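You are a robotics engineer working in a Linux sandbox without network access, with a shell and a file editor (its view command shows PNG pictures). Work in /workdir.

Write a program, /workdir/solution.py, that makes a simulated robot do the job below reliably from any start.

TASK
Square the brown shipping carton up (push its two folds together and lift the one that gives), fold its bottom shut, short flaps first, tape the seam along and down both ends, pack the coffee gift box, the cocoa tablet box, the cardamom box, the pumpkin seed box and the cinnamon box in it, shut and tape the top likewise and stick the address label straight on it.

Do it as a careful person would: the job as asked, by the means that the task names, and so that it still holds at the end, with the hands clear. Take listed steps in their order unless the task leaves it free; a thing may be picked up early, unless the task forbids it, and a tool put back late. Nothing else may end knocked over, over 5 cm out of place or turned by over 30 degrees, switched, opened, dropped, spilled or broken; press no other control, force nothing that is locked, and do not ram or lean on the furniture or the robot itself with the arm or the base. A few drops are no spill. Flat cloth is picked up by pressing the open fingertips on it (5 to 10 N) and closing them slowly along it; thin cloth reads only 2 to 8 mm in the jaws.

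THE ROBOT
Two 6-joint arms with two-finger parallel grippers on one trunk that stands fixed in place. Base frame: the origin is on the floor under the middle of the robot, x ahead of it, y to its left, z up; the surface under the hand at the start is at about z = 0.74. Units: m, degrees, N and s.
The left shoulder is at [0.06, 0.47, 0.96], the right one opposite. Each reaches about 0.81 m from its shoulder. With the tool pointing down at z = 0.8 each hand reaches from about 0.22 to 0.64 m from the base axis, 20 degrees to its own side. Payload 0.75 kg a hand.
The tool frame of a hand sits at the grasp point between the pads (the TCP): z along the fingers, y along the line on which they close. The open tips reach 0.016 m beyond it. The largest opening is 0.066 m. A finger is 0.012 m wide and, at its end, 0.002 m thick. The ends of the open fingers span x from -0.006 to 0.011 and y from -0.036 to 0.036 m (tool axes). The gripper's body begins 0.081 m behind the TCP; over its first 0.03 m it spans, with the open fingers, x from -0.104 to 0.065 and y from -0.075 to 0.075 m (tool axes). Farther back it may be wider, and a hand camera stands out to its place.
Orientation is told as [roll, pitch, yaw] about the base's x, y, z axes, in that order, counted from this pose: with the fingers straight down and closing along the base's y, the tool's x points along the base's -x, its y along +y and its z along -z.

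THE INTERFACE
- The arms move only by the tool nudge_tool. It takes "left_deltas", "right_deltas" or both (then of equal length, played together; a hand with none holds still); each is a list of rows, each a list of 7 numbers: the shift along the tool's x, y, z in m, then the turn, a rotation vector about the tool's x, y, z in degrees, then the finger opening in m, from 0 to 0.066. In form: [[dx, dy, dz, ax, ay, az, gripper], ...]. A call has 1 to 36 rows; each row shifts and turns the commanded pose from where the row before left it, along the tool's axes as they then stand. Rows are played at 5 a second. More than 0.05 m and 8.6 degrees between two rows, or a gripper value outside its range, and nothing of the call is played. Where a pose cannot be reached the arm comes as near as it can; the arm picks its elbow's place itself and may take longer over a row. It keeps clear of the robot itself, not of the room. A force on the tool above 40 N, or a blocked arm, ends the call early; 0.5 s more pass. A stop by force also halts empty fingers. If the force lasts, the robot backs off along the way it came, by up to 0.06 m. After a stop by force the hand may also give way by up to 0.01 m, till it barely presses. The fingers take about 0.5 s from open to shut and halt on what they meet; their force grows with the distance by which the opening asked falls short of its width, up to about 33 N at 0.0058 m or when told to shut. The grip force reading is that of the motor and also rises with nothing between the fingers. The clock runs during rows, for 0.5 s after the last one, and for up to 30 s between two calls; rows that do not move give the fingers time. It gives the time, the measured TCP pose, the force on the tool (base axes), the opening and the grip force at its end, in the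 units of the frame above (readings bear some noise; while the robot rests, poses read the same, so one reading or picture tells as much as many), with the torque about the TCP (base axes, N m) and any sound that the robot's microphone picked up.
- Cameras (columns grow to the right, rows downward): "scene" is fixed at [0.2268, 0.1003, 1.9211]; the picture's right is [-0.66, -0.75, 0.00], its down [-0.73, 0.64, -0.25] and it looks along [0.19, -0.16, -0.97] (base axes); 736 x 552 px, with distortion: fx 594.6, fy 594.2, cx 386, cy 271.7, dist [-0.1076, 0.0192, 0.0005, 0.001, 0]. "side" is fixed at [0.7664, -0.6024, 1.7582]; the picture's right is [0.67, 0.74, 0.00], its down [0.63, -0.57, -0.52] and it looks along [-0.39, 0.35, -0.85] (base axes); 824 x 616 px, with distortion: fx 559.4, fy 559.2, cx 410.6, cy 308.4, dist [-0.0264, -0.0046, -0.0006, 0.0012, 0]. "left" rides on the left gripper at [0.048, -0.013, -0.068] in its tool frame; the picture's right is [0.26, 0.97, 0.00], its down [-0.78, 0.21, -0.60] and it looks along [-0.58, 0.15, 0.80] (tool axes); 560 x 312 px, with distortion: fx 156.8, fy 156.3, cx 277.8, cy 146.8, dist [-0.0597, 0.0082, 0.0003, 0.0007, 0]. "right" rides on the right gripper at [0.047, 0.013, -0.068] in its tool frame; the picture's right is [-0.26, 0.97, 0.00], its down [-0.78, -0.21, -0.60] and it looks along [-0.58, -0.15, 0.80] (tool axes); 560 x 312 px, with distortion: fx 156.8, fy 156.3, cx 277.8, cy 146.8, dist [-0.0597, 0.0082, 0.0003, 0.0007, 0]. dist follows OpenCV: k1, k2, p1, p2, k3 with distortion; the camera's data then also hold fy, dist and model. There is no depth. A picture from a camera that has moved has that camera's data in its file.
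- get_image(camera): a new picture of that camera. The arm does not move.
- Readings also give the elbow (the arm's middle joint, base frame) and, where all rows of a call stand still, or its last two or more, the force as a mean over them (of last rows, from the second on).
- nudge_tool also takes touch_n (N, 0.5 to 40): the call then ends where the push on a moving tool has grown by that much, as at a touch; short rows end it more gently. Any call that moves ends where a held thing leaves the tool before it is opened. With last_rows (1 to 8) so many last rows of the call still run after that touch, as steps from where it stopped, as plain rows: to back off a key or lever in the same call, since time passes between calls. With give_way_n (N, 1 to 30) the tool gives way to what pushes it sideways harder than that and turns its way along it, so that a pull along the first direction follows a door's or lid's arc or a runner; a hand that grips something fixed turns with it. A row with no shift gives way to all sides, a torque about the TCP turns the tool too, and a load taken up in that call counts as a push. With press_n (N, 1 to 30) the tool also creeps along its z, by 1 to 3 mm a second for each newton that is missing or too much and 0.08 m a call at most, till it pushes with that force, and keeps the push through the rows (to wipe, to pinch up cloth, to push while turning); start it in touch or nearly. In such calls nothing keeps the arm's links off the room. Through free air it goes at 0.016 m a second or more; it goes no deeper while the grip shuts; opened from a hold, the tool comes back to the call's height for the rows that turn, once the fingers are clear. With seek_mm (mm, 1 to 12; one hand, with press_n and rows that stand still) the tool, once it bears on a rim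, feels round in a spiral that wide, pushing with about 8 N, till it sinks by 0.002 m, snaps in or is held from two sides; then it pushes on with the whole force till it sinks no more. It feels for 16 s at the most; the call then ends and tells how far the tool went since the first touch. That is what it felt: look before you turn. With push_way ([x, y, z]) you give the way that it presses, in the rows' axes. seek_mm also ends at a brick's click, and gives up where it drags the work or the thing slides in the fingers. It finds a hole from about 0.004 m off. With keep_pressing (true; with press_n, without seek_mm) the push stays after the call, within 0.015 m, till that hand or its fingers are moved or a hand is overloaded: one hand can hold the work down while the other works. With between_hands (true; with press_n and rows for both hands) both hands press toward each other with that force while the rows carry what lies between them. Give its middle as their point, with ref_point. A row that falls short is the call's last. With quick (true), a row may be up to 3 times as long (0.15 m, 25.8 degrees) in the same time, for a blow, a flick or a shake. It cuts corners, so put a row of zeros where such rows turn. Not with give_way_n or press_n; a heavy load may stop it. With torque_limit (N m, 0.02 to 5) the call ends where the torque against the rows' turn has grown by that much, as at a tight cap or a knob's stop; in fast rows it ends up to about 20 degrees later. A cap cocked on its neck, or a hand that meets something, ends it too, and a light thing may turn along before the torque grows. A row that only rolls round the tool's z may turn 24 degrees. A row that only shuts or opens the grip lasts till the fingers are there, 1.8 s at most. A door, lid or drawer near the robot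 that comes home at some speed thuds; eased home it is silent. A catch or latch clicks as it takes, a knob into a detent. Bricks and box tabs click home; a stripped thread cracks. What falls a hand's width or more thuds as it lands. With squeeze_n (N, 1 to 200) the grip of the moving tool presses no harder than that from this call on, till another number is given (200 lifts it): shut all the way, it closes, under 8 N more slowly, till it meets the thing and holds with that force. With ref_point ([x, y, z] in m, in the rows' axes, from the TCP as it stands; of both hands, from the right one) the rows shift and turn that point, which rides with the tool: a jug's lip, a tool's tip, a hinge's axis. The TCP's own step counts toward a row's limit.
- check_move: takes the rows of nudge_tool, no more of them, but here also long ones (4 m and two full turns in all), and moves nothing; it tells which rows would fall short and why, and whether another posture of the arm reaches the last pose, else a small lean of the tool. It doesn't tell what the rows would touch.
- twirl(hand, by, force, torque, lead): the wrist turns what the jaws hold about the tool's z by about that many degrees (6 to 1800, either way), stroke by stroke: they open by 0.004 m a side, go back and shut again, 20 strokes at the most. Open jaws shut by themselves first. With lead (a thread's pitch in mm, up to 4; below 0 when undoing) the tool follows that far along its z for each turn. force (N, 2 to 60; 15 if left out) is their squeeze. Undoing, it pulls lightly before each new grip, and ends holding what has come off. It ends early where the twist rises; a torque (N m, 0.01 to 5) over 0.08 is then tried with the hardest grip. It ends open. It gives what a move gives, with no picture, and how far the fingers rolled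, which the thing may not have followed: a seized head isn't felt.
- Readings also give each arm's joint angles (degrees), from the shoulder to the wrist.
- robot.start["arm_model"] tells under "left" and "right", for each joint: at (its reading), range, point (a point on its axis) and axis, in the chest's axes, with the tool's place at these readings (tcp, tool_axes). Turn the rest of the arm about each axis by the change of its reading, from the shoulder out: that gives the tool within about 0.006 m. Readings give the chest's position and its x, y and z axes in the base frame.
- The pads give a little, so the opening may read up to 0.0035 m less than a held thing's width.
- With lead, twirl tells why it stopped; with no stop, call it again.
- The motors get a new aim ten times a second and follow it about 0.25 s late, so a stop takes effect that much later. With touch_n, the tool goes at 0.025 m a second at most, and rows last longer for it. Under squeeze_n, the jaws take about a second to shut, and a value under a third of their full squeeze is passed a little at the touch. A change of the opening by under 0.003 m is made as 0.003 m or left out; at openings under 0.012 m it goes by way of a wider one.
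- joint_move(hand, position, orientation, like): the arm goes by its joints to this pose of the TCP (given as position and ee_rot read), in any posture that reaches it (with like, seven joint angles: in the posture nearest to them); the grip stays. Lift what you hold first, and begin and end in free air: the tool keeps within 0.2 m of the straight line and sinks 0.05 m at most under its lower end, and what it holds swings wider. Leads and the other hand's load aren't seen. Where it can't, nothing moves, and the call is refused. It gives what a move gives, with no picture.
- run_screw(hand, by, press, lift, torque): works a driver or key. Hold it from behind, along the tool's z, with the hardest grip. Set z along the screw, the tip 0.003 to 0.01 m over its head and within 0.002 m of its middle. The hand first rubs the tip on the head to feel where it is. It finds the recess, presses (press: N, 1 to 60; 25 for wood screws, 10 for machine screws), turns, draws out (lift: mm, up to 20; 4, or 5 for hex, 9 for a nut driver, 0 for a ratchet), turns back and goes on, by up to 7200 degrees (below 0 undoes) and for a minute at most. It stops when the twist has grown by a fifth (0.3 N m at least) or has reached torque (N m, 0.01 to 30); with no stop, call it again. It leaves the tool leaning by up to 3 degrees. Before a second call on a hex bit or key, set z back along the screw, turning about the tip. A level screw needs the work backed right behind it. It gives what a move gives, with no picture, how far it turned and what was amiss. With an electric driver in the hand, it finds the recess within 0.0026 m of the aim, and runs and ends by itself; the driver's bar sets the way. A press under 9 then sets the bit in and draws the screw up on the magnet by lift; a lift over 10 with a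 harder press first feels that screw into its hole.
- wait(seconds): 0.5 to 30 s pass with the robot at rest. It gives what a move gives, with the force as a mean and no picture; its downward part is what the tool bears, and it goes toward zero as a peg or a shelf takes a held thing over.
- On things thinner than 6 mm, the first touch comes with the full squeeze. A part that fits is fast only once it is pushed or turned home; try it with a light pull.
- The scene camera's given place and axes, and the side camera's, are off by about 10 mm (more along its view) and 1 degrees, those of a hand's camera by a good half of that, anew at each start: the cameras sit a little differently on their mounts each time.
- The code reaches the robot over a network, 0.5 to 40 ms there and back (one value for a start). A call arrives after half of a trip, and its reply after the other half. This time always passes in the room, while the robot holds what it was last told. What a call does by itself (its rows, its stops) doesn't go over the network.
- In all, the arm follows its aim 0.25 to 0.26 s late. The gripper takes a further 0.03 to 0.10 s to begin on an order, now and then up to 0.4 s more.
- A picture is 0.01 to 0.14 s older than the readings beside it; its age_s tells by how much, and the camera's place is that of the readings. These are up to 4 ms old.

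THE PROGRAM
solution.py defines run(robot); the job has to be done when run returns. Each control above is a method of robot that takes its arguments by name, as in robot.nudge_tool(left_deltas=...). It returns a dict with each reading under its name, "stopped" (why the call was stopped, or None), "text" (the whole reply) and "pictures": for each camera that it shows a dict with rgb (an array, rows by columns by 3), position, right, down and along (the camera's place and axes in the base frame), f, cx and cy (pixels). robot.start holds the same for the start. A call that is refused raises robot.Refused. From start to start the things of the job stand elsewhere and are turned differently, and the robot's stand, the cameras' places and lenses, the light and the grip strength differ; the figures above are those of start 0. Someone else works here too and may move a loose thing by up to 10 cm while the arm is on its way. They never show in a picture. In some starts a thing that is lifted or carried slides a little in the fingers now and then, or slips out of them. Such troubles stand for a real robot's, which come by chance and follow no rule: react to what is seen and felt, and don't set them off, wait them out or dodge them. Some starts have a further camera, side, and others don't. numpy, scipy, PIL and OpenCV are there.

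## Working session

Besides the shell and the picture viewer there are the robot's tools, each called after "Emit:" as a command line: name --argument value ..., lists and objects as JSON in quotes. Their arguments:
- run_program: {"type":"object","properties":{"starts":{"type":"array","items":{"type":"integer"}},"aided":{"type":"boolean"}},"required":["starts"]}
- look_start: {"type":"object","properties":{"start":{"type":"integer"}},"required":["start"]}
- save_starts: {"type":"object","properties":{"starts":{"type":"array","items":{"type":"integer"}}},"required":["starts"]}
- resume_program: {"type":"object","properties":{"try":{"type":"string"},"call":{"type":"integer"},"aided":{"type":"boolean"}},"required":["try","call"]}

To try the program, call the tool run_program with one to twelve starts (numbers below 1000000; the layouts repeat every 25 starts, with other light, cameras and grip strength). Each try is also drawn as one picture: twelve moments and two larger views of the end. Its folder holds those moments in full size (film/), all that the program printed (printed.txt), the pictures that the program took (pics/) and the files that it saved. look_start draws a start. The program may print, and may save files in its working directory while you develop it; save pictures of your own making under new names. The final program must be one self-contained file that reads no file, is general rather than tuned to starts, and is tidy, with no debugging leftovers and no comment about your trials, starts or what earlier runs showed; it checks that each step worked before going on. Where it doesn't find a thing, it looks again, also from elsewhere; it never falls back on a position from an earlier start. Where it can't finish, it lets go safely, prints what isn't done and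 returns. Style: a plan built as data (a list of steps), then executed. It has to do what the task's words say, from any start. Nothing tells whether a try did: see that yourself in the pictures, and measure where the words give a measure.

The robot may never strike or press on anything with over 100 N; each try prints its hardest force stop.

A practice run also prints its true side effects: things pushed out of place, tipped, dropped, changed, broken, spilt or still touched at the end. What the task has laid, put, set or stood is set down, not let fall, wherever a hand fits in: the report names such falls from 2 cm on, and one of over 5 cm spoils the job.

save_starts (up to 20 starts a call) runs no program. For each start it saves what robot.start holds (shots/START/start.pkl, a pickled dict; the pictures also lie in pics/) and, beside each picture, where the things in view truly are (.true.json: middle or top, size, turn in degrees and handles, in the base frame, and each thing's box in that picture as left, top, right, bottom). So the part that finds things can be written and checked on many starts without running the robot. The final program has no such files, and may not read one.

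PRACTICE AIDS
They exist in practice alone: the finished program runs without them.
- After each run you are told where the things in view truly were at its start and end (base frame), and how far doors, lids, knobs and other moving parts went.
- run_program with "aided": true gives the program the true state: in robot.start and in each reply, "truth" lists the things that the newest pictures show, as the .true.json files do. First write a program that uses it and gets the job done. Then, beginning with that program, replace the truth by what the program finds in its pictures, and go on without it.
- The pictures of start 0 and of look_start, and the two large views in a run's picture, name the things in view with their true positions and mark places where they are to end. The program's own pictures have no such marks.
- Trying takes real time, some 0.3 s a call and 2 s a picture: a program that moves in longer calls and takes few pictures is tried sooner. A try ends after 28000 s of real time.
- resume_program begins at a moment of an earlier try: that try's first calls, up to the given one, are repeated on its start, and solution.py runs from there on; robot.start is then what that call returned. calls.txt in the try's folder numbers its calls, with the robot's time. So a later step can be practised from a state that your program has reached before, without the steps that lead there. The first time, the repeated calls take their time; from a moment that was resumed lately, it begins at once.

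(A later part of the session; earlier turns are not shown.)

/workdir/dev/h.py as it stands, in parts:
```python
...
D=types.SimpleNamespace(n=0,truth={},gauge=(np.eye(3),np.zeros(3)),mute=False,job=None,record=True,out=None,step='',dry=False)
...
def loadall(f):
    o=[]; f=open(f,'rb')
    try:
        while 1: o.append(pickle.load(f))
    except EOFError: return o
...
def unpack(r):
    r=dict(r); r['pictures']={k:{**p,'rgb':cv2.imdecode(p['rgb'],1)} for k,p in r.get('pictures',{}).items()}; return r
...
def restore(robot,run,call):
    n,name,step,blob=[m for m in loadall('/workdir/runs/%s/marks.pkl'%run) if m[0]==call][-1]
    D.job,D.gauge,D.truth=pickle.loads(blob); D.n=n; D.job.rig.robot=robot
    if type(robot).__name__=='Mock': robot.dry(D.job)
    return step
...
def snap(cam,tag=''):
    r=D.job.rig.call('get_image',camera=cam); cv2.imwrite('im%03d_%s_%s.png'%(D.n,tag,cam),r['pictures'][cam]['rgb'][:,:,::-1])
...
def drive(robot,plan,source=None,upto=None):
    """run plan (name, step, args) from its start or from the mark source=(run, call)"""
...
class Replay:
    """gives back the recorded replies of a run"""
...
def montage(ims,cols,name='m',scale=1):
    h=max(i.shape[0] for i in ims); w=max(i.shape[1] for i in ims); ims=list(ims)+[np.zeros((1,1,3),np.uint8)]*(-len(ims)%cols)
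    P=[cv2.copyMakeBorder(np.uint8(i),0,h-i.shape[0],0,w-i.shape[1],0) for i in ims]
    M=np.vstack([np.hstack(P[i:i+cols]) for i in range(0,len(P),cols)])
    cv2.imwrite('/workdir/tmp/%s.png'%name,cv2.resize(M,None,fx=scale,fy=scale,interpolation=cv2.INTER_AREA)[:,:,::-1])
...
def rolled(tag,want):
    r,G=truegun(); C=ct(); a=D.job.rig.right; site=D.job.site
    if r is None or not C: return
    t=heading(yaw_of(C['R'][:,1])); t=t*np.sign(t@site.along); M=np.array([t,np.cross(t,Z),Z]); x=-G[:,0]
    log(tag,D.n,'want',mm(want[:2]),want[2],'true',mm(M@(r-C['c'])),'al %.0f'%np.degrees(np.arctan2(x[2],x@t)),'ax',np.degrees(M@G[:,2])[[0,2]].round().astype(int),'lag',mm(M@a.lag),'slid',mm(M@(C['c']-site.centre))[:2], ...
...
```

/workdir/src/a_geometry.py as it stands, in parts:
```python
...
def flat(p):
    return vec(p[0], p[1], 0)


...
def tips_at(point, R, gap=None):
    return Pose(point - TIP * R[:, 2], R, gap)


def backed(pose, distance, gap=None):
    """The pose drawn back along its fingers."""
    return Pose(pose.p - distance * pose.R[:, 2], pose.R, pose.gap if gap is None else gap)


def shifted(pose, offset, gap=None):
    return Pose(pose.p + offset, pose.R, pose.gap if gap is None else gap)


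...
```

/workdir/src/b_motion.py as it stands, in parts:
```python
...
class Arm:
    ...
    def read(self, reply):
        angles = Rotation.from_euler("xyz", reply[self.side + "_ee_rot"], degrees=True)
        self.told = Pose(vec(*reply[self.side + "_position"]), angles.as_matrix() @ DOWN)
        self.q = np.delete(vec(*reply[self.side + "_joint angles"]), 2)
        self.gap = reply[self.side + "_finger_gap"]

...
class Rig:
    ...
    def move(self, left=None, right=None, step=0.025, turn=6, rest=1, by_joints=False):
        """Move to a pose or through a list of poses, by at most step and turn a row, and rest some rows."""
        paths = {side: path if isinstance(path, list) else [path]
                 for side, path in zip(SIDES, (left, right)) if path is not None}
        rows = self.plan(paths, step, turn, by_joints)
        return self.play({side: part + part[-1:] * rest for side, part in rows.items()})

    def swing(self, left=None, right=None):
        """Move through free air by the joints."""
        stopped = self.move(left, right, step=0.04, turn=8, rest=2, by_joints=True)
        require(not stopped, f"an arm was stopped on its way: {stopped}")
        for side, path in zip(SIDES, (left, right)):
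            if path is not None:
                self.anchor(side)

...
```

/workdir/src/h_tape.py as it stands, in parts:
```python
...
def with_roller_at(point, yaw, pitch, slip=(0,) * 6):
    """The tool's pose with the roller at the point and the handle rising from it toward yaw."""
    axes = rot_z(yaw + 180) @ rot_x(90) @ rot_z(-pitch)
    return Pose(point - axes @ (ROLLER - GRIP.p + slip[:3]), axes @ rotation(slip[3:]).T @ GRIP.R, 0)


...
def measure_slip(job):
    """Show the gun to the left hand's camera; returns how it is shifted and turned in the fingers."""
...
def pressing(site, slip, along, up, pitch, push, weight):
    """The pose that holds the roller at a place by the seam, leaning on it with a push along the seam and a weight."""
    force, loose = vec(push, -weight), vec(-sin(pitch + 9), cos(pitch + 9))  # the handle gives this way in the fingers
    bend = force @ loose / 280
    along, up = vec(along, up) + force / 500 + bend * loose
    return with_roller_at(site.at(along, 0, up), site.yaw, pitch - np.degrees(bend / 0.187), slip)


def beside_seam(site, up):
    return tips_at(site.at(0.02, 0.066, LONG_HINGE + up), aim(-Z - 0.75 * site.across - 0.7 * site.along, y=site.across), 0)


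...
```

```bash
cd /workdir; cat dev/h.py; cat solution.py; cat tools/log.sh tools/gt.py tools/ims.py tools/rep.py
```

```text
"""development harness: builds src into one module, logs, records replies, checkpoints the job"""
import sys,glob,pickle,os,copy,types,time,json,traceback
_src=''.join(open(f).read() for f in sorted(glob.glob('/workdir/src/*.py')))
_path='/workdir/tmp/lib_%d.py'%os.getpid() if os.getcwd()=='/workdir' else os.path.abspath('lib.py')
if os.getcwd()!='/workdir': open(_path,'w').write(_src)
else:
    import linecache; linecache.cache[_path]=(len(_src),None,_src.splitlines(True),_path)
lib=types.ModuleType('lib'); sys.modules['lib']=lib; exec(compile(_src,_path,'exec'),lib.__dict__)
from lib import *
sys.path.insert(0,'/workdir/dev')
from truth import carton_truth,gun_truth
np.set_printoptions(precision=4,suppress=True,linewidth=200)
D=types.SimpleNamespace(n=0,truth={},gauge=(np.eye(3),np.zeros(3)),mute=False,job=None,record=True,out=None,step='',dry=False)
def log(*a):
    if D.out: print(*a,file=D.out); return
    with open('log.txt','a') as f: print(*a,file=f)
lib.log=log
def mm(v): return (np.asarray(v)*1000).round(0).astype(int)
lib.mm=mm
def loadall(f):
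    o=[]; f=open(f,'rb')
    try:
        while 1: o.append(pickle.load(f))
    except EOFError: return o
def pack(r):
    r=dict(r); r['pictures']={k:{**p,'rgb':cv2.imencode('.png',p['rgb'])[1]} for k,p in r.get('pictures',{}).items()}; return r
def unpack(r):
    r=dict(r); r['pictures']={k:{**p,'rgb':cv2.imdecode(p['rgb'],1)} for k,p in r.get('pictures',{}).items()}; return r
def take(r):
    if 'truth' in r:
        T={t['name'].replace('brown shipping ',''):t for t in r['truth']}; has=any('flap' in k or 'wall' in k for k in T)
        D.truth={**{k:v for k,v in D.truth.items() if not(has and 'carton' in k)},**{k:v for k,v in T.items() if has or 'carton' not in k}}; D.stale=not has
_call=Rig.call
def call(s,name,**kw):
    D.n+=1; k=len(s.sounds)
    try: r=_call(s,name,**kw)
    except s.robot.Refused as e:
        log('REFUSED',D.n,name,str(e)[:100])
        if D.record: pickle.dump((D.n,name,None),open('replies.pkl','ab'))
        raise
    take(r)
    if 'left_position' in r: D.F=[vec(*r[k+'_contact_force']).round().astype(int) for k in SIDES]
    if D.record: pickle.dump((D.n,name,pack(r)),open('replies.pkl','ab'))
    if r.get('stopped'): log('STOP',D.n,r['stopped'][:90])
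    if [x for x in s.sounds[k:] if not(D.mute and x=='rip')]: log('SND',D.n,*s.sounds[k:])
    if 'out of reach' in r['text']: log('REACH',D.n)
    return r
Rig.call=call
Rig.__getstate__=lambda s:{k:v for k,v in s.__dict__.items() if k!='robot'}
def mark(name,step=None):
    if D.record: pickle.dump((D.n,name,step,pickle.dumps((D.job,D.gauge,D.truth))),open('marks.pkl','ab'))
    log('MARK',D.n,name)
lib.mark=mark
def restore(robot,run,call):
    n,name,step,blob=[m for m in loadall('/workdir/runs/%s/marks.pkl'%run) if m[0]==call][-1]
    D.job,D.gauge,D.truth=pickle.loads(blob); D.n=n; D.job.rig.robot=robot
    if type(robot).__name__=='Mock': robot.dry(D.job)
    return step
def setgauge():
    C=carton_truth(D.truth); c=D.job.carton
    if C: R=rot_z(c.yaw-yaw_of(C['R'][:,0])); D.gauge=R,c.centre-R@flat(C['t'])
def mine(p): return D.gauge[0]@vec(*p)+D.gauge[1]
def ct():
    C=carton_truth(D.truth)
    if C: C.update(R=D.gauge[0]@C['R'],t=mine(C['t']),c=mine(C['c']))
    return C
def angles(tag=''):
    C=ct()
    if D.dry: return
    if not C: return log(tag,D.n,'no truth')
    R=C['R']; up=abs(R[2,0])>.7
    log(tag,D.n,'STALE'*getattr(D,'stale',0),'th=%.0f'%C['th'],'c' if up else 'o',mm(C['c' if up else 't']),'yaw=%.1f'%yaw_of(R[:,1 if up else 0]),'tilt=%.0f'%np.degrees(np.arccos(abs(R[2,0 if up else 2]))),*['%s=%.0f'%(k,v) for k,v in sorted(C['fl'].items(),key=lambda kv:kv[0][::-1]) if abs(v)>3],'lag',*[mm(a.lag) for a in D.job.rig.arms.values()])
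lib.angles=angles
def forces(tag=''): log(tag,D.n,*[x for a,F in zip(D.job.rig.arms.values(),D.F) for x in('|',mm(a.tips),'lag',mm(a.lag),'F',F)])
lib.forces=forces
def snap(cam,tag=''):
    r=D.job.rig.call('get_image',camera=cam); cv2.imwrite('im%03d_%s_%s.png'%(D.n,tag,cam),r['pictures'][cam]['rgb'][:,:,::-1])
lib.snap=snap
def drive(robot,plan,source=None,upto=None):
    """run plan (name, step, args) from its start or from the mark source=(run, call)"""
    D.dry=type(robot).__name__=='Mock'; first=0
    if source: first=restore(robot,*source) or 0
    else: D.job=Job(robot); take(robot.start); D.record and pickle.dump((0,'start',pack(robot.start)),open('replies.pkl','ab'))
    if source and isinstance(first,str): names=[p[0] for p in plan]; first=names.index(first) if first in names else 0
    for i,(what,step,*args) in list(enumerate(plan))[first:]:
        mark(what,what); t0=time.process_time()
        try: step(D.job,*args)
        except Trouble as e: log('TROUBLE',D.n,what,e); angles('at'); mark('trouble'); return False
        except Exception: log('CRASH',D.n,traceback.format_exc()[-700:]); mark('crash'); return False
        if step is survey: setgauge(); calib(D.job)
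        angles('done %.0fs'%(time.process_time()-t0))
        if what==upto: break
    mark('end',plan[i+1][0] if i+1<len(plan) else None); return True
class Replay:
    """gives back the recorded replies of a run"""
    class Refused(Exception): pass
    def __init__(s,run,call=0):
        s.R={n:(name,r) for n,name,r in loadall('/workdir/runs/%s/replies.pkl'%run)}; s.start=unpack(s.R[0][1]) if 0 in s.R else None; s.n=call; D.record=False; D.out=sys.stdout; D.n=call
    def __getattr__(s,name):
        def f(**kw):
            s.n+=1
            while s.R[s.n][0]!=name: s.n+=1
            if s.R[s.n][1] is None: raise s.Refused()
            return unpack(s.R[s.n][1])
        return f
def montage(ims,cols,name='m',scale=1):
    h=max(i.shape[0] for i in ims); w=max(i.shape[1] for i in ims); ims=list(ims)+[np.zeros((1,1,3),np.uint8)]*(-len(ims)%cols)
    P=[cv2.copyMakeBorder(np.uint8(i),0,h-i.shape[0],0,w-i.shape[1],0) for i in ims]
    M=np.vstack([np.hstack(P[i:i+cols]) for i in range(0,len(P),cols)])
    cv2.imwrite('/workdir/tmp/%s.png'%name,cv2.resize(M,None,fx=scale,fy=scale,interpolation=cv2.INTER_AREA)[:,:,::-1])
def draw(V,S,k=1):
    im=cv2.resize(np.uint8(V.rgb),None,fx=k,fy=k,interpolation=cv2.INTER_CUBIC); V.place()
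    for sh in S:
        e=Sighting(V,sh,3)
        if not len(e.found): continue
        ok=np.zeros(len(e.found),bool); ok[e.found]=np.abs(e.misses())<1.2
        for p,o in zip(V.project(e.points()),ok): cv2.circle(im,tuple(((p+.5)*k).astype(int)),int(k>1),(0,255,0) if o else (255,0,255),-1)
    return im
lib.draw=draw
def calib(job):
    o=[]
    for n,sh in job.loose.items():
        t=D.truth.get(n) or D.truth.get('red '+n)
        if t:
            p=mine(t['handles'][0] if 'gun' in n else t['centre']); o.append('%s %s %.1f'%(n[:4],mm(sh.value[:2]-p[:2]),wrap(sh.yaw-t['yaw']-(0 if 'gun' in n else 90)-yaw_of(D.gauge[0][:,0]),180)))
    log('  gauge',mm(mine((.45,0,0))-vec(.45,0,0))[:2],'%.2f'%yaw_of(D.gauge[0][:,0]),'edge %.3f'%job.near_edge,*o)
    for a in job.rig.arms.values(): log('  ',a.side,a.offsets.value.round(1),mm(a.seat.value[:3]),a.seat.value[3:5].round(1),mm(a.mount.value[:3]))
def report(job,shape,views,sightings):
    C=ct(); v=shape.value; e=''
    if C:
        up=abs(C['R'][2,0])>.7; e='err %s yaw %.1f th %.1f'%(mm(v[:2]-C['c' if up else 't'][:2]),wrap(v[2]-yaw_of(C['R'][:,1 if up else 0]),180),v[3]-C['th'])
    log('  seen',D.n,mm(v[:2]),v[2:].round(0).astype(int),e,'match',*['%.2f'%match([s]) for s in sightings])
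    if D.record: cv2.imwrite('fit%03d.jpg'%D.n,np.vstack([cv2.resize(draw(views[0],[shape]),(560,420))]+[draw(V,[shape]) for V in views[1:]])[:,:,::-1])
lib.report=report
def seen(job,name,view,sightings):
    sh=job.loose[name]; t=D.truth.get(name) or D.truth.get('red '+name); e=''
    if t: p=mine(t['handles'][0] if 'gun' in name else t['centre']); e='err %s %.1f'%(mm(sh.value[:2]-p[:2]),wrap(sh.yaw-t['yaw']-(0 if 'gun' in name else 90)-yaw_of(D.gauge[0][:,0]),180))
    log('  over',D.n,name[:4],mm(sh.value[:2]),'%.0f'%sh.yaw,e,'match %.2f'%match(sightings))
    if D.record: cv2.imwrite('fit%03d.jpg'%D.n,draw(view,[sh],2)[:,:,::-1])
lib.seen=seen
def truegun():
    """roller and axes of the gun in the right hand"""
    t=gun_truth(D.truth)
    if not t or D.dry: return None,None
    d=D.gauge[0]@t['d']; z=-D.job.rig.right.pose.R[:,2]; z=unit(z-d*(d@z)); G=np.c_[d,np.cross(z,d),z]@rot_z(-10.2)
    return mine(t['h'])+G@vec(.23,-.028,0),G
def inhand(tag=''):
    r,G=truegun(); a=D.job.rig.right; P=a.pose
    if r is not None: log(tag,D.n,'roller in hand',mm((r-P.p)@P.R),'turn',rotvec(P.R.T@G@DOWN@rot_z(180)).round(1),'gap',a.gap,'lag',mm(a.lag),a.q.round(0).astype(int))
lib.inhand=inhand
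def rolled(tag,want):
    r,G=truegun(); C=ct(); a=D.job.rig.right; site=D.job.site
    if r is None or not C: return
    t=heading(yaw_of(C['R'][:,1])); t=t*np.sign(t@site.along); M=np.array([t,np.cross(t,Z),Z]); x=-G[:,0]
    log(tag,D.n,'want',mm(want[:2]),want[2],'true',mm(M@(r-C['c'])),'al %.0f'%np.degrees(np.arctan2(x[2],x@t)),'ax',np.degrees(M@G[:,2])[[0,2]].round().astype(int),'lag',mm(M@a.lag),'slid',mm(M@(C['c']-site.centre))[:2],'%.1f'%wrap(yaw_of(t)-site.yaw),'fl',*['%.0f'%v for k,v in sorted(C['fl'].items()) if k[0] in 'fb' and v>20],'rips',D.job.rig.sounds.count('rip'))
lib.rolled=rolled; D.mute=True
def boxlog(name,arm,tag):
    if D.dry: return
    t=D.truth.get(name); C=ct(); site=D.job.site; M=np.array([site.along,site.across,Z]); o=[]
    if t:
        c=mine(t['centre']); P=arm.pose
        o=['hand',mm((c-P.p)@P.R),'tilt',t.get('tilt')]+(['at',mm(M@(c-site.centre-FLOOR*Z)),'yaw %.0f'%wrap(t['yaw']-90+yaw_of(D.gauge[0][:,0])-site.yaw,180)] if tag!='lifted' else [])
    if C and tag not in('lifted','over'): o+=['slid',mm(M@(C['c']-site.centre))[:2],*['%s=%.0f'%(k,v) for k,v in C['fl'].items() if k[1]=='t' and abs(v)>3]]
    log('  ',name[:4],tag,D.n,*o,'lag',mm(M@arm.lag),'gap',arm.gap)
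lib.boxlog=boxlog
def labellog(tag):
    if D.dry: return
    t=D.truth.get('address label'); f=D.truth.get('label feeder'); a=D.job.rig.left; site=D.job.site; M=np.array([site.along,site.across,Z])
    if t: c=mine(t['centre']); log('  label',tag,D.n,'hand',mm((c-a.tips)@a.pose.R),'site',mm(M@(c-site.at(0,0,LONG_HINGE))),'yaw',t['yaw'],'tilt',t['tilt'],'z',t['foot_top_z'],'size',t['size'],'feeder',f and (mm(f['centre'][:2]),f['yaw']),'gap',a.gap,'lag',mm(a.lag),mm(D.job.rig.right.lag))
    else: log('  label',tag,'unseen')
lib.labellog=labellog
exec(open('/workdir/dev/clash.py').read())
def views_at(run,call,count=3):
    """job and the last pictures up to that call, offline"""
    run=os.path.basename(glob.glob('/workdir/runs/%s*'%run)[0]); D.record=False; D.out=sys.stdout
    n0=max(m[0] for m in loadall('/workdir/runs/%s/marks.pkl'%run) if m[0]<call); restore(None,run,n0); job=D.job
    RR=[x for x in loadall('/workdir/runs/%s/replies.pkl'%run) if n0<x[0]<=call and x[2]]; want=[n for n,k,r in RR if k=='get_image'][-count:]; V=[]
    for n,k,r in RR:
        take(r)
        if 'left_position' in r:
            for a in job.rig.arms.values(): a.read(r)
        if n in want: (cam,p),=unpack(r)['pictures'].items(); V.append(job.eyes.view(cam,p))
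    return job,V
def trueshape():
    C=ct(); up=C['R'][2,0]; e='b' if up<0 else 't'; yaw=yaw_of(C['R'][:,1]*(1 if up<0 else -1)); o='fbrl' if up<0 else 'fblr'
    return Site(flat(C['c']),yaw,ON_FLAPS if up<0 else ON_BOTTOM,C['th'] if up<0 else 180-C['th']),[C['fl'].get(w+e,0) for w in o]
exec(open('/workdir/dev/h.py').read())
def ends(job):
    rig=job.rig; job.glance(); site=job.site
    P=tips_at(site.at(.165,.075,.03),aim(-.8*site.across-.55*Z-.2*site.along,x=site.along),OPEN)
    rig.swing(left=[shifted(P,.12*Z),P]); snap('left'); rig.swing(left=[shifted(P,.12*Z),PARKED])
    P=tips_at(site.at(-.19,-.03,.09),aim(.8*site.across-.55*Z-.1*site.along,x=-site.along),OPEN)
    rig.swing(right=rig.right.start_of([P])); snap('right'); rig.swing(right=PARKED); snap('scene')
def run(robot):
    drive(robot,[('ends',ends)],('080_start4',427))
#!/bin/bash
for d in ${@:-$(ls -d /workdir/runs/*/ | sort -V | tail -1)}; do [ -d "$d" ] || d=$(ls -d /workdir/runs/$d*); for e in $d; do echo "== $(basename $e)"; cat $e/log.txt | grep -E "${G:-.}" | grep -vE "${V:-^MARK}" | sed 's/np.float64//g; s/  */ /g; s/\[ /[/g; s/ tilt=0//; s/(the readings.*//' | cut -c1-${W:-170}; done; done
import sys; exec(open('/workdir/dev/h.py').read())
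run=glob.glob('/workdir/runs/%s*'%sys.argv[1])[0]; key=sys.argv[2]; a,b=map(int,sys.argv[3:5]); last=None
for n,k,r in loadall(run+'/replies.pkl'):
    if r and a<=n<=b:
        for t in r.get('truth',[]):
            if key in t['name']:
                v=(t['name'][-14:],mm(t['centre']).tolist(),t.get('yaw'),t.get('tilt'),t.get('now'))
                if v!=last: print(n,k,*v,*[(s[0],mm(r[s+'_position']).tolist(),r[s+'_finger_gap']) for s in SIDES if s+'_position' in r])
                last=v
import sys; exec(open('/workdir/dev/h.py').read())
d=sorted(glob.glob('/workdir/runs/*'))[-1] if len(sys.argv)<2 or sys.argv[1]=='-' else glob.glob('/workdir/runs/%s*'%sys.argv[1])[0]
F=sorted(glob.glob(d+'/'+(sys.argv[2] if len(sys.argv)>2 else 'im*.png'))); print([os.path.basename(f) for f in F])
I=[cv2.imread(f)[:,:,::-1] for f in F]
I=[i if i.shape[1]<=560 else i[120:432,100:660] for i in I]
montage(I,2)
exec(open('/workdir/dev/h.py').read())
run=glob.glob('runs/%s*'%sys.argv[1])[0]
for n,k,r in loadall(run+'/replies.pkl'):
    if r and str(n) in sys.argv[2:] and 'left_position' in r: print(n,*[x for s in SIDES for x in(mm(r[s+'_position']),vec(*r[s+'_contact_force']).round(0),r[s+'_finger_gap'])],r['stopped'] or '')
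```

```bash
cd /workdir; ls runs/081_start4 runs/081_start4/film runs/081_start4/pics; cat runs/081_start4/printed.txt | head -20; python - <<'E'
exec(open('/workdir/dev/h.py').read())
R=loadall('runs/081_start4/replies.pkl')
for n,k,r in R:
    if r and 'truth' in r: print(n,k,[t['name'] for t in r['truth']])
E
```

```text
runs/081_start4:
calls.txt
film
film.png
fit428.jpg
im430__left.png
im433__right.png
im435__scene.png
lib.py
log.txt
marks.pkl
pics
printed.txt
replies.pkl
solution.py

runs/081_start4/film:
00_934s.png
01_934s.png
02_982s.png
03_982s.png
04_982s.png
05_982s.png
06_982s.png
07_1006s.png
08_1006s.png
09_1006s.png
10_1006s.png
11_1006s.png

runs/081_start4/pics:
492_scene.json
492_scene.png
493_scene.json
493_scene.png
495_left.json
495_left.png
498_right.json
498_right.png
500_scene.json
500_scene.png
428 get_image ['brown shipping carton', 'address label']
429 nudge_tool ['brown shipping carton', 'address label', 'brown shipping carton right wall', 'brown shipping carton right top flap', 'brown shipping carton back wall', 'brown shipping carton back top flap', 'brown shipping carton front top flap', 'brown shipping carton left top flap', 'brown shipping carton left wall', 'red tape gun', 'label feeder']
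430 get_image ['brown shipping carton', 'address label', 'brown shipping carton right wall', 'brown shipping carton right top flap', 'brown shipping carton back wall', 'brown shipping carton back top flap', 'brown shipping carton front top flap', 'brown shipping carton left top flap', 'brown shipping carton left wall', 'red tape gun', 'label feeder']
431 nudge_tool ['brown shipping carton', 'address label']
432 nudge_tool ['brown shipping carton', 'address label', 'red tape gun', 'brown shipping carton left wall', 'brown shipping carton left top flap', 'brown shipping carton front top flap']
433 get_image ['brown shipping carton', 'address label', 'red tape gun', 'brown shipping carton left wall', 'brown shipping carton left top flap', 'brown shipping carton front top flap']
434 nudge_tool ['brown shipping carton', 'address label']
435 get_image ['brown shipping carton', 'address label']
```

```bash
cd /workdir; python - <<'E'
import cv2,glob
f=sorted(glob.glob('runs/081_start4/im*left*'))[0]
im=cv2.imread(f); print(im.shape)
cv2.imwrite('tmp/m.png',cv2.resize(im,None,fx=2,fy=2,interpolation=cv2.INTER_CUBIC))
E
```

```text
(312, 560, 3)
```

View /workdir/tmp/m.png

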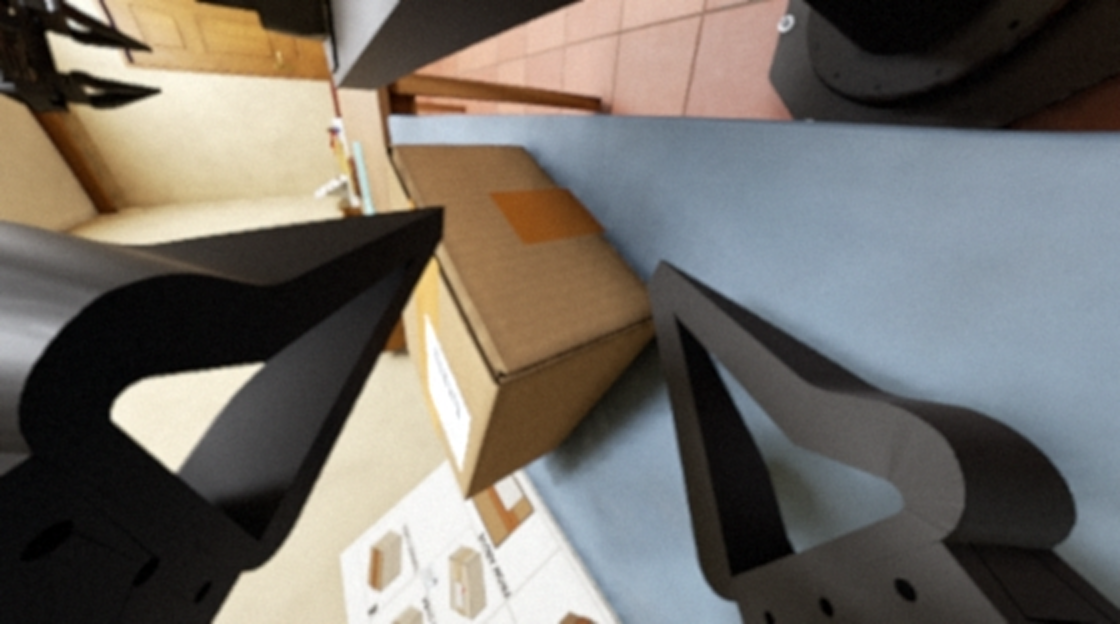

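```bash
cd /workdir; ls runs/077_start4/film; G='want|SND|meas|STOP' W=200 tools/log.sh 077; G='want|SND|meas|STOP' W=200 tools/log.sh 069
```

```text
00_689s.png
01_729s.png
02_729s.png
03_760s.png
04_802s.png
05_802s.png
06_804s.png
07_804s.png
08_843s.png
09_888s.png
10_888s.png
11_903s.png
== 077_start4
measured [185 24 -1] ['0.43', '0.57'] 344 roller in hand [176 26 -1] turn [0.1 0.5 -0.3] gap 0.0217 lag [1 0 -2] [22 33 76 -73 -48 58]
 348 want [-142 10] 84 true [-140 -6 7] al 84 ax [0 2] lag [-10 -5 -12] slid [-2 -1] -0.1 fl 90 90 rips 1
 349 want [-142 49] 82 true [-141 -5 54] al 81 ax [0 3] lag [-8 -3 -15] slid [-2 -1] -0.1 fl 90 90 rips 3
 350 want [-137 66] 80 true [-113 2 71] al 85 ax [-1 2] lag [-2 2 -13] slid [-2 -1] -0.1 fl 90 90 rips 3
 351 want [-124 73] 78 true [-105 2 70] al 82 ax [-1 2] lag [-1 2 -12] slid [-2 -1] -0.1 fl 90 90 rips 3
 352 want [-100 73] 76 true [-88 3 70] al 79 ax [-1 1] lag [-3 0 1] slid [-2 -1] -0.1 fl 90 90 rips 4
 353 want [-85 73] 76 true [-72 6 70] al 79 ax [-1 0] lag [-1 1 3] slid [-2 -1] -0.1 fl 90 90 rips 5
 357 want [-40 73] 66 true [-19 7 71] al 71 ax [-1 0] lag [-2 1 7] slid [-2 -1] -0.1 fl 90 90 rips 8
 358 want [20 73] 52 true [39 7 72] al 56 ax [0 0] lag [-2 1 10] slid [-2 -1] -0.1 fl 90 90 rips 10
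 359 want [70 73] 40 true [82 6 71] al 43 ax [0 0] lag [-2 1 10] slid [-2 -1] -0.1 fl 90 90 rips 12
 361 want [105 73] 32 true [114 6 71] al 34 ax [0 0] lag [-2 2 10] slid [-2 -1] 0.0 fl 90 90 rips 14
 362 want [120 73] 30 true [136 1 58] al 35 ax [1 1] lag [2 0 2] slid [-2 -1] 0.0 fl 90 90 rips 14
 363 want [133 68] 30 true [137 -3 55] al 33 ax [2 2] lag [-2 -1 -2] slid [-2 -1] 0.0 fl 90 90 rips 14
 364 want [141 57] 30 true [137 -1 54] al 31 ax [1 2] lag [-2 -1 -2] slid [-2 -1] 0.0 fl 90 90 rips 14
 365 want [142 43] 30 true [138 -1 41] al 30 ax [1 2] lag [3 -1 0] slid [-2 -1] 0.0 fl 90 90 rips 15
 366 want [142 18] 30 true [137 0 17] al 30 ax [1 2] lag [2 0 0] slid [-2 -1] 0.0 fl 90 90 rips 15
 367 want [142 18] 40 true [137 0 14] al 40 ax [0 2] lag [4 0 -10] slid [-2 -1] 0.0 fl 90 90 rips 15
 368 want [142 18] 48 true [136 -1 17] al 47 ax [0 2] lag [4 1 -9] slid [-2 -1] 0.0 fl 90 90 rips 15
SND 369 snap
 369 want [142 18] 56 true [137 -1 18] al 55 ax [0 2] lag [5 1 -7] slid [-2 -1] 0.0 fl 90 90 rips 15
== 069_start4
measured [179 26 -7] ['0.58', '0.52'] 135 roller in hand [174 27 -8] turn [0.4 2.1 -0.2] gap 0.0217 lag [0 0 1] [21 28 67 -84 -44 76]
 139 want [-142 10] 84 true [-141 -1 6] al 84 ax [2 0] lag [-9 -3 -6] slid [0 -1] -0.0 fl 90 90 rips 1
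 140 want [-142 49] 82 true [-142 -2 52] al 82 ax [2 1] lag [-9 -4 -10] slid [0 -1] -0.1 fl 90 90 rips 3
 141 want [-137 66] 80 true [-118 4 70] al 84 ax [1 0] lag [-1 1 -8] slid [0 -1] -0.1 fl 90 90 rips 3
 142 want [-124 73] 78 true [-111 5 70] al 81 ax [0 -1] lag [-1 1 -6] slid [0 -1] -0.1 fl 90 90 rips 3
 143 want [-100 73] 76 true [-91 5 70] al 78 ax [1 -2] lag [-1 -2 7] slid [0 -1] -0.1 fl 90 90 rips 4
 144 want [-85 73] 76 true [-75 7 70] al 78 ax [1 -2] lag [0 -2 9] slid [0 -1] -0.1 fl 90 90 rips 4
 148 want [-40 73] 66 true [-23 7 72] al 70 ax [1 -2] lag [0 -2 13] slid [0 -1] -0.1 fl 90 90 rips 7
 149 want [20 73] 52 true [29 7 73] al 54 ax [1 -3] lag [-1 -3 13] slid [0 -1] -0.0 fl 90 90 rips 9
 150 want [70 73] 40 true [76 3 72] al 42 ax [1 -3] lag [-2 -2 13] slid [0 -1] -0.0 fl 90 90 rips 11
 152 want [105 73] 32 true [105 -1 73] al 33 ax [1 -2] lag [-3 -3 12] slid [-1 -1] -0.5 fl 90 90 rips 13
 153 want [120 73] 30 true [119 -2 72] al 31 ax [1 -2] lag [-2 -3 10] slid [-1 -1] -0.5 fl 90 90 rips 13
 154 want [133 68] 30 true [131 0 66] al 31 ax [0 -2] lag [1 -2 7] slid [-1 -1] -0.5 fl 90 90 rips 13
 155 want [141 57] 30 true [134 0 62] al 30 ax [0 -2] lag [2 -2 8] slid [-1 -1] -0.5 fl 90 90 rips 13
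 156 want [142 43] 30 true [138 -1 44] al 31 ax [0 -1] lag [6 -3 7] slid [-1 -1] -0.5 fl 90 90 rips 14
 157 want [142 18] 30 true [139 0 18] al 31 ax [0 -1] lag [6 -2 6] slid [-1 -1] -0.4 fl 90 90 rips 16
 158 want [142 18] 40 true [138 0 14] al 41 ax [0 0] lag [7 -1 -5] slid [-1 -1] -0.4 fl 90 90 rips 16
 159 want [142 18] 48 true [136 0 16] al 48 ax [0 0] lag [5 0 -4] slid [-1 -1] -0.4 fl 90 90 rips 16
SND 160 snap
 160 want [142 18] 56 true [139 0 17] al 57 ax [0 -1] lag [6 -1 -2] slid [-1 -1] -0.4 fl 90 90 rips 16
```

View /workdir/runs/081_start4/film.png

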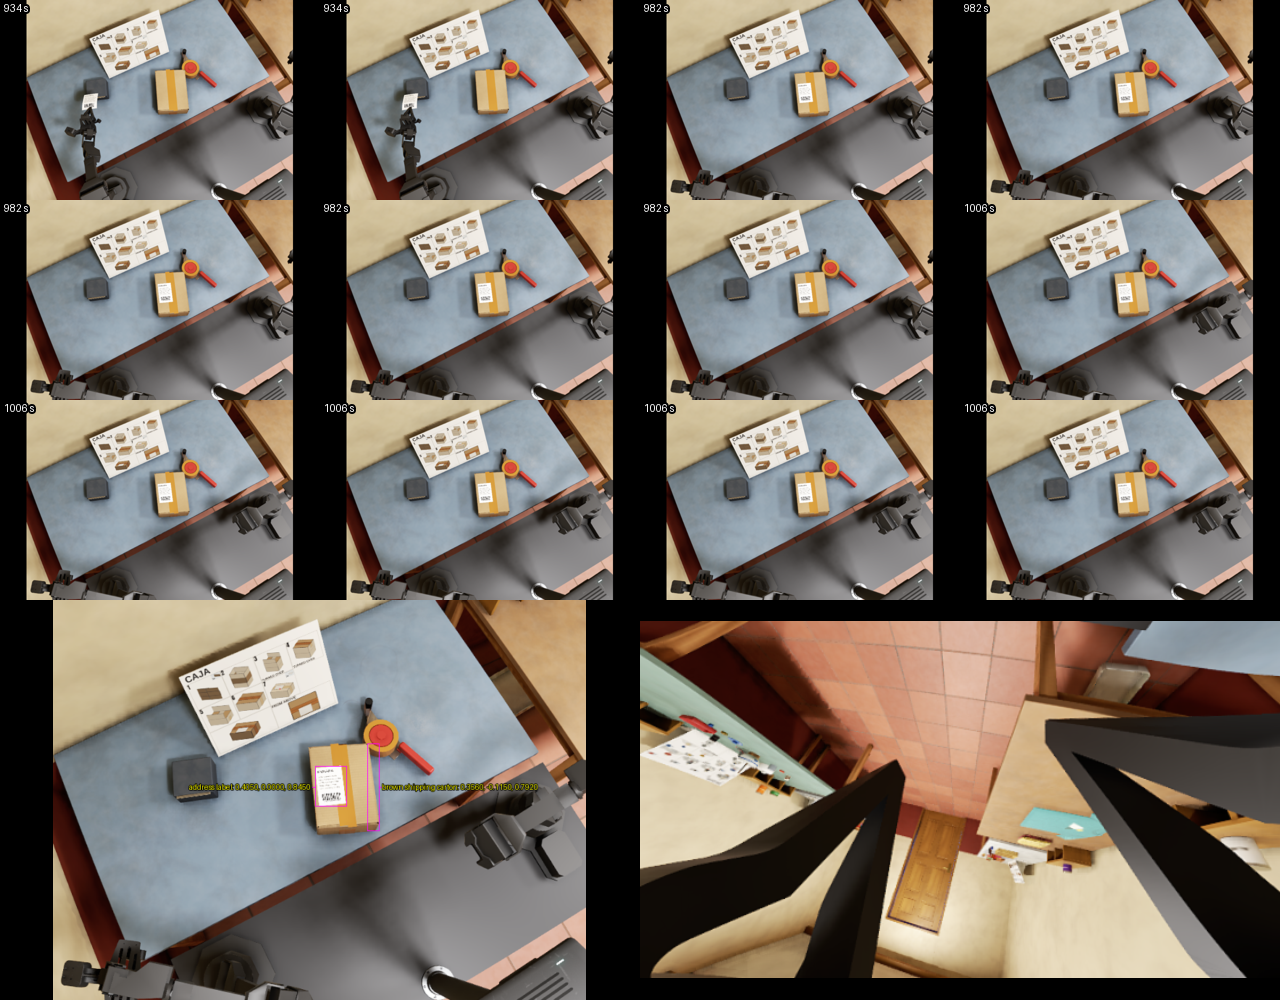

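```bash
cd /workdir; python - <<'E'
import cv2,glob,numpy as np
im=cv2.imread('runs/081_start4/im435__scene.png'); print(im.shape)
a=cv2.resize(im[190:340,340:470],None,fx=5,fy=5,interpolation=cv2.INTER_CUBIC)
b=cv2.resize(im[20:220,170:400],None,fx=3.75,fy=3.75,interpolation=cv2.INTER_CUBIC)
cv2.imwrite('tmp/m.png',np.hstack([a,b]))
E
ls runs/073_start4 | head -50; ls runs/069_start4
```

```text
(552, 736, 3)
calls.txt
film
film.png
fit189.jpg
fit202.jpg
lib.py
log.txt
marks.pkl
pics
printed.txt
replies.pkl
solution.py
calls.txt
film
film.png
fit134.jpg
fit151.jpg
fit175.jpg
im177_near_left.png
im179_a_side.png
lib.py
log.txt
marks.pkl
pics
printed.txt
replies.pkl
solution.py
```

View /workdir/tmp/m.png

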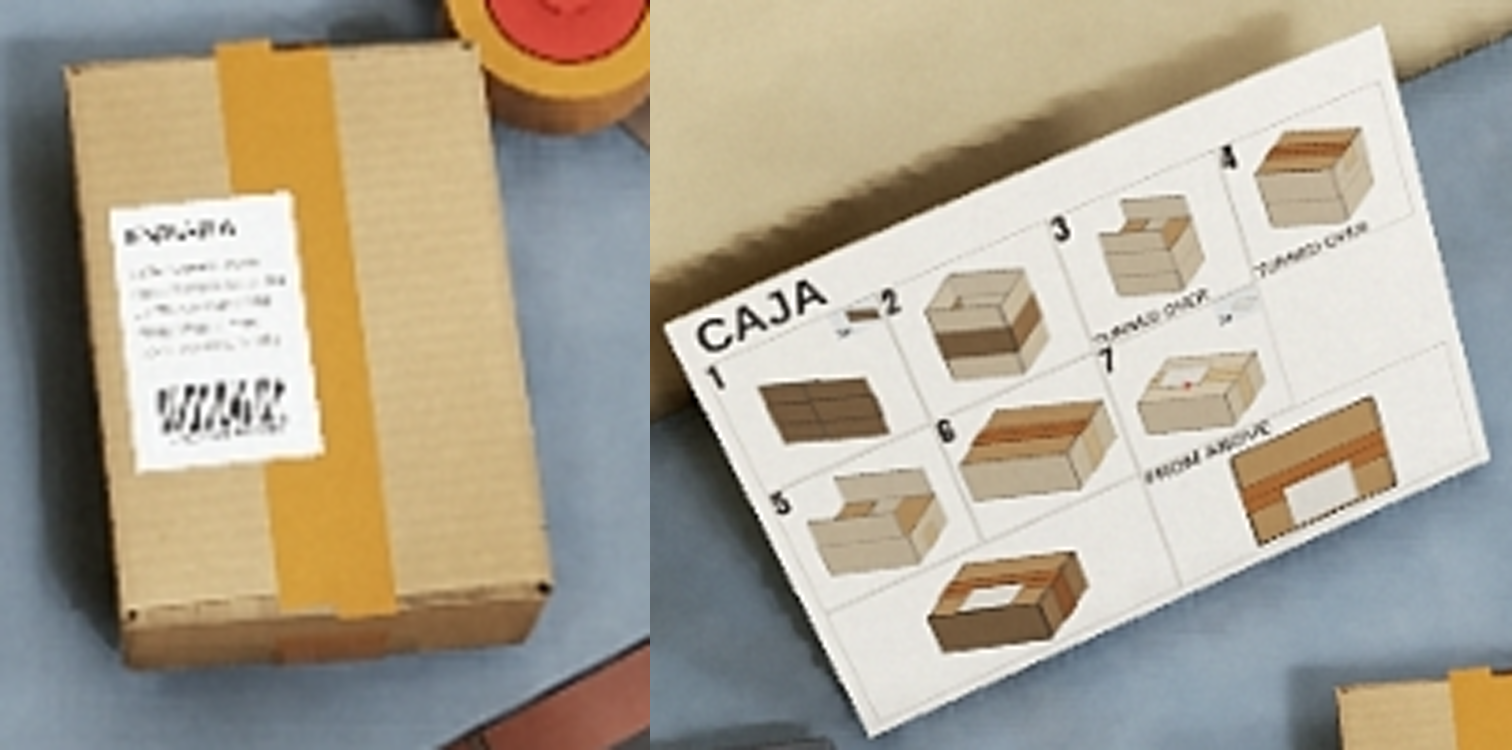

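```bash
cd /workdir; python - <<'E'
import cv2,glob,numpy as np
a=cv2.imread('runs/069_start4/im177_near_left.png'); b=cv2.imread('runs/069_start4/im179_a_side.png')
print(a.shape,b.shape)
b=b[200:420,280:560]; b=cv2.resize(b,None,fx=624/220,fy=624/220,interpolation=cv2.INTER_CUBIC)
cv2.imwrite('tmp/m.png',np.hstack([cv2.resize(a,None,fx=2,fy=2)[:, 200:900],b]))
E
ls runs/077_start4 runs/079_start4 runs/080_start4
```

```text
(312, 560, 3) (616, 824, 3)
runs/077_start4:
calls.txt
film
film.png
fit324.jpg
fit328.jpg
fit343.jpg
fit360.jpg
lib.py
log.txt
marks.pkl
pics
printed.txt
replies.pkl
solution.py

runs/079_start4:
calls.txt
film
film.png
fit386.jpg
im392__left.png
im394__left.png
im396__left.png
im398__left.png
im399__scene.png
im401__right.png
lib.py
log.txt
marks.pkl
pics
printed.txt
replies.pkl
solution.py

runs/080_start4:
calls.txt
film
film.png
fit404.jpg
im413__left.png
im414__scene.png
im417__left.png
im419__left.png
im421__left.png
im425__left.png
im427__scene.png
im_held.png
lib.py
log.txt
marks.pkl
pics
printed.txt
replies.pkl
solution.py
```

View /workdir/tmp/m.png

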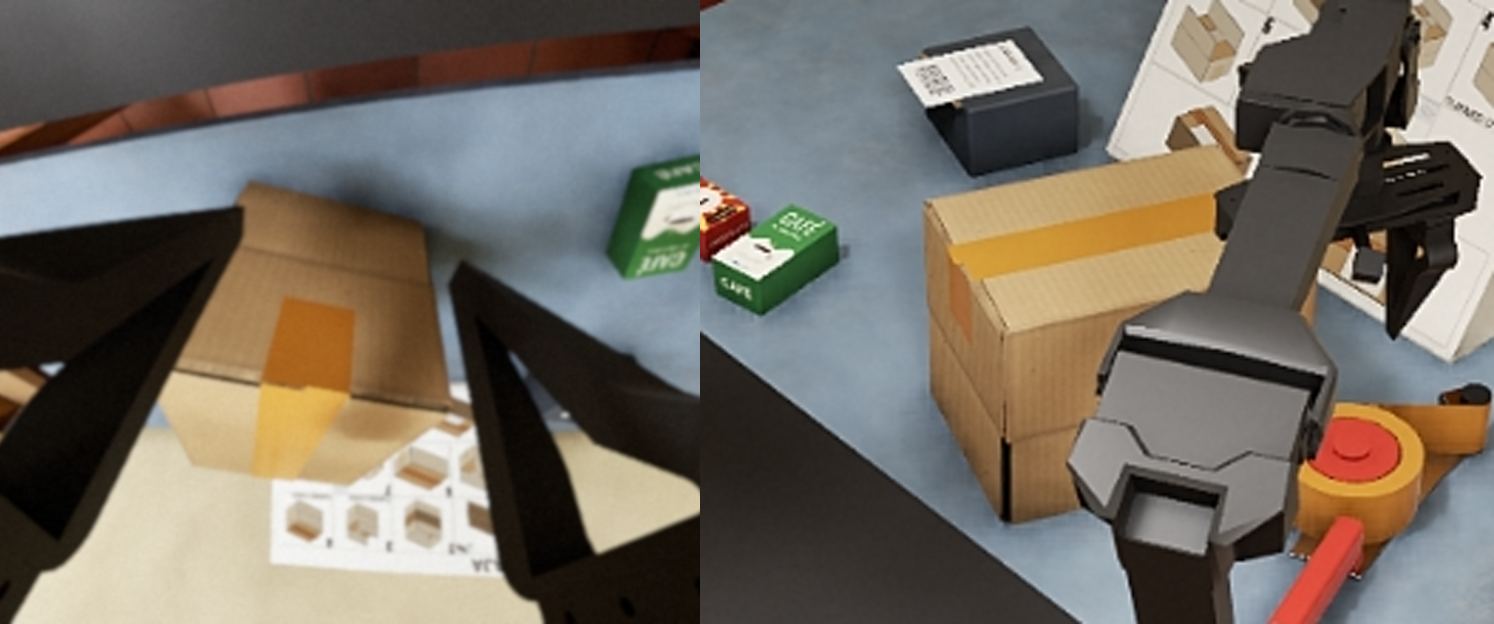

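```bash
cd /workdir; cat > tmp/v.py <<'E'
exec(open('/workdir/dev/h.py').read())
ims=[]
R={n:(k,r) for n,k,r in loadall('runs/073_start4/replies.pkl')}
for n in (187,188,189):
    k,r=R[n]; (cam,p),=unpack(r)['pictures'].items()
    im=p['rgb']
    if cam=='scene': im=cv2.resize(im[170:326,260:540],None,fx=2,fy=2,interpolation=cv2.INTER_CUBIC)
    ims.append(im)
R={n:(k,r) for n,k,r in loadall('runs/077_start4/replies.pkl')}
for n in (343,344,360):
    k,r=R[n]; (cam,p),=unpack(r)['pictures'].items()
    im=p['rgb']
    if cam=='scene': im=cv2.resize(im[150:306,260:540],None,fx=2,fy=2,interpolation=cv2.INTER_CUBIC)
    ims.append(im)
montage(ims,2)
E
python tmp/v.py
```

```text
(no output)
```

View /workdir/tmp/m.png

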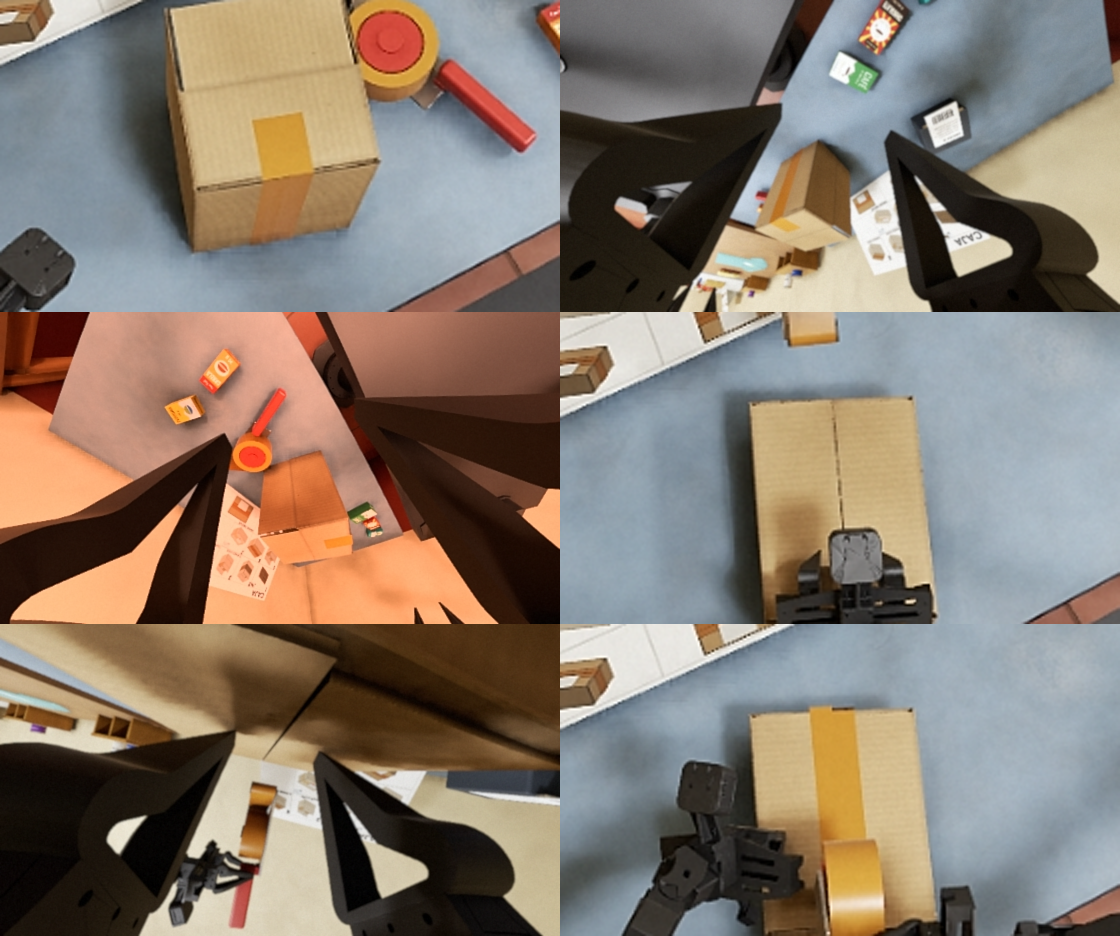

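```bash
cd /workdir; cat > solution.py <<'E'
exec(open('/workdir/dev/h.py').read())
def tail(job):
    rig=job.rig; slip=pickle.loads(SLIP) if 0 else vec(*SL); site=job.site
    end, top = LENGTH / 2 + 0.022, LONG_HINGE + 0.022
    def roll(*stages):
        for stage in stages:
            rig.move(right=pressing(job.site, slip, *stage), step=0.004, turn=3, rest=0)
            rolled('', stage)
    roll((0.105, top, 32, 1, 5), (0.12, top, 30, 0, 4.5), (end - 0.009, top - 0.005, 30, -2, 3.5),
         (end - 0.001, top - 0.016, 30, -4, 2), (end, top - 0.03, 30, -5.5, 2), (end, 0.018, 30, -5.5, 2))
    snap('scene')
    for push in (-6.5,-7.5,-8.5,-10): roll((end, 0.018, 30, push, 2))
    snap('scene')
    roll((end, 0.008, 30, -10, 2))
    for pitch in range(40, 75, 8):
        if "snap" not in rig.sounds:
            roll((end, 0.008, pitch, -8, -1))
    rig.move(right=[pressing(job.site, slip, end + 0.045, up, 60, 0, 0) for up in (0.018, 0.13)], step=0.01)
    rig.move(left=backed(beside_seam(site, 0.02), 0.08))
    rig.swing(left=PARKED)
    rig.move(right=with_roller_at(flat(site.at(-0.03, -0.2, 0)) + 1.01 * Z, site.yaw, 80), step=0.02, turn=5)
    P=tips_at(site.at(.165,.075,.03),aim(-.8*site.across-.55*Z-.2*site.along,x=site.along),OPEN)
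    rig.swing(left=[shifted(P,.12*Z),shifted(P,.03*Z)]); snap('left'); snap('scene')
SL=open('/workdir/tmp/slip.txt').read().split()
SL=list(map(float,SL))
def run(robot):
    drive(robot,[('x',tail)],('077_start4',360))
E
cat > tmp/v.py <<'E'
exec(open('/workdir/dev/h.py').read())
R=Replay('077_start4',339); restore(R,'077_start4',339); D.record=False
v=measure_slip(D.job); print(v); open('tmp/slip.txt','w').write(' '.join(map(str,v)))
E
python tmp/v.py; sed -n '355,372p' runs/077_start4/calls.txt | cut -c1-100; grep MARK runs/077_start4/log.txt
```

```text
  seen 343 [407 -39] [157  88  90  90  90  90] err [-1  2] yaw 0.1 th -3.8 match 0.97
measured [185  24  -1] ['0.43', '0.57'] 344 roller in hand [176  26  -1] turn [ 0.1  0.5 -0.3] gap 0.0217 lag [ 1  0 -2] [ 22  33  76 -73 -48  58]
[-0.0004 -0.0001  0.005   0.5976  1.2903  1.1501]
355 825.8 s nudge_tool
356 828.2 s nudge_tool
357 832.7 s nudge_tool
358 838.5 s nudge_tool
359 843.2 s nudge_tool
360 843.2 s get_image
361 846.7 s nudge_tool
362 848.2 s nudge_tool
363 849.4 s nudge_tool
364 850.5 s nudge_tool
365 851.8 s nudge_tool
366 853.8 s nudge_tool
367 856.3 s nudge_tool
368 858.2 s nudge_tool
369 860.2 s nudge_tool
370 864.3 s nudge_tool
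371 866.1 s nudge_tool
372 871.0 s nudge_tool
MARK 300 shorts2
MARK 311 longs2
MARK 321 gun2
MARK 339 tape2
MARK 360 far
MARK 371 gunback2
MARK 381 end
```

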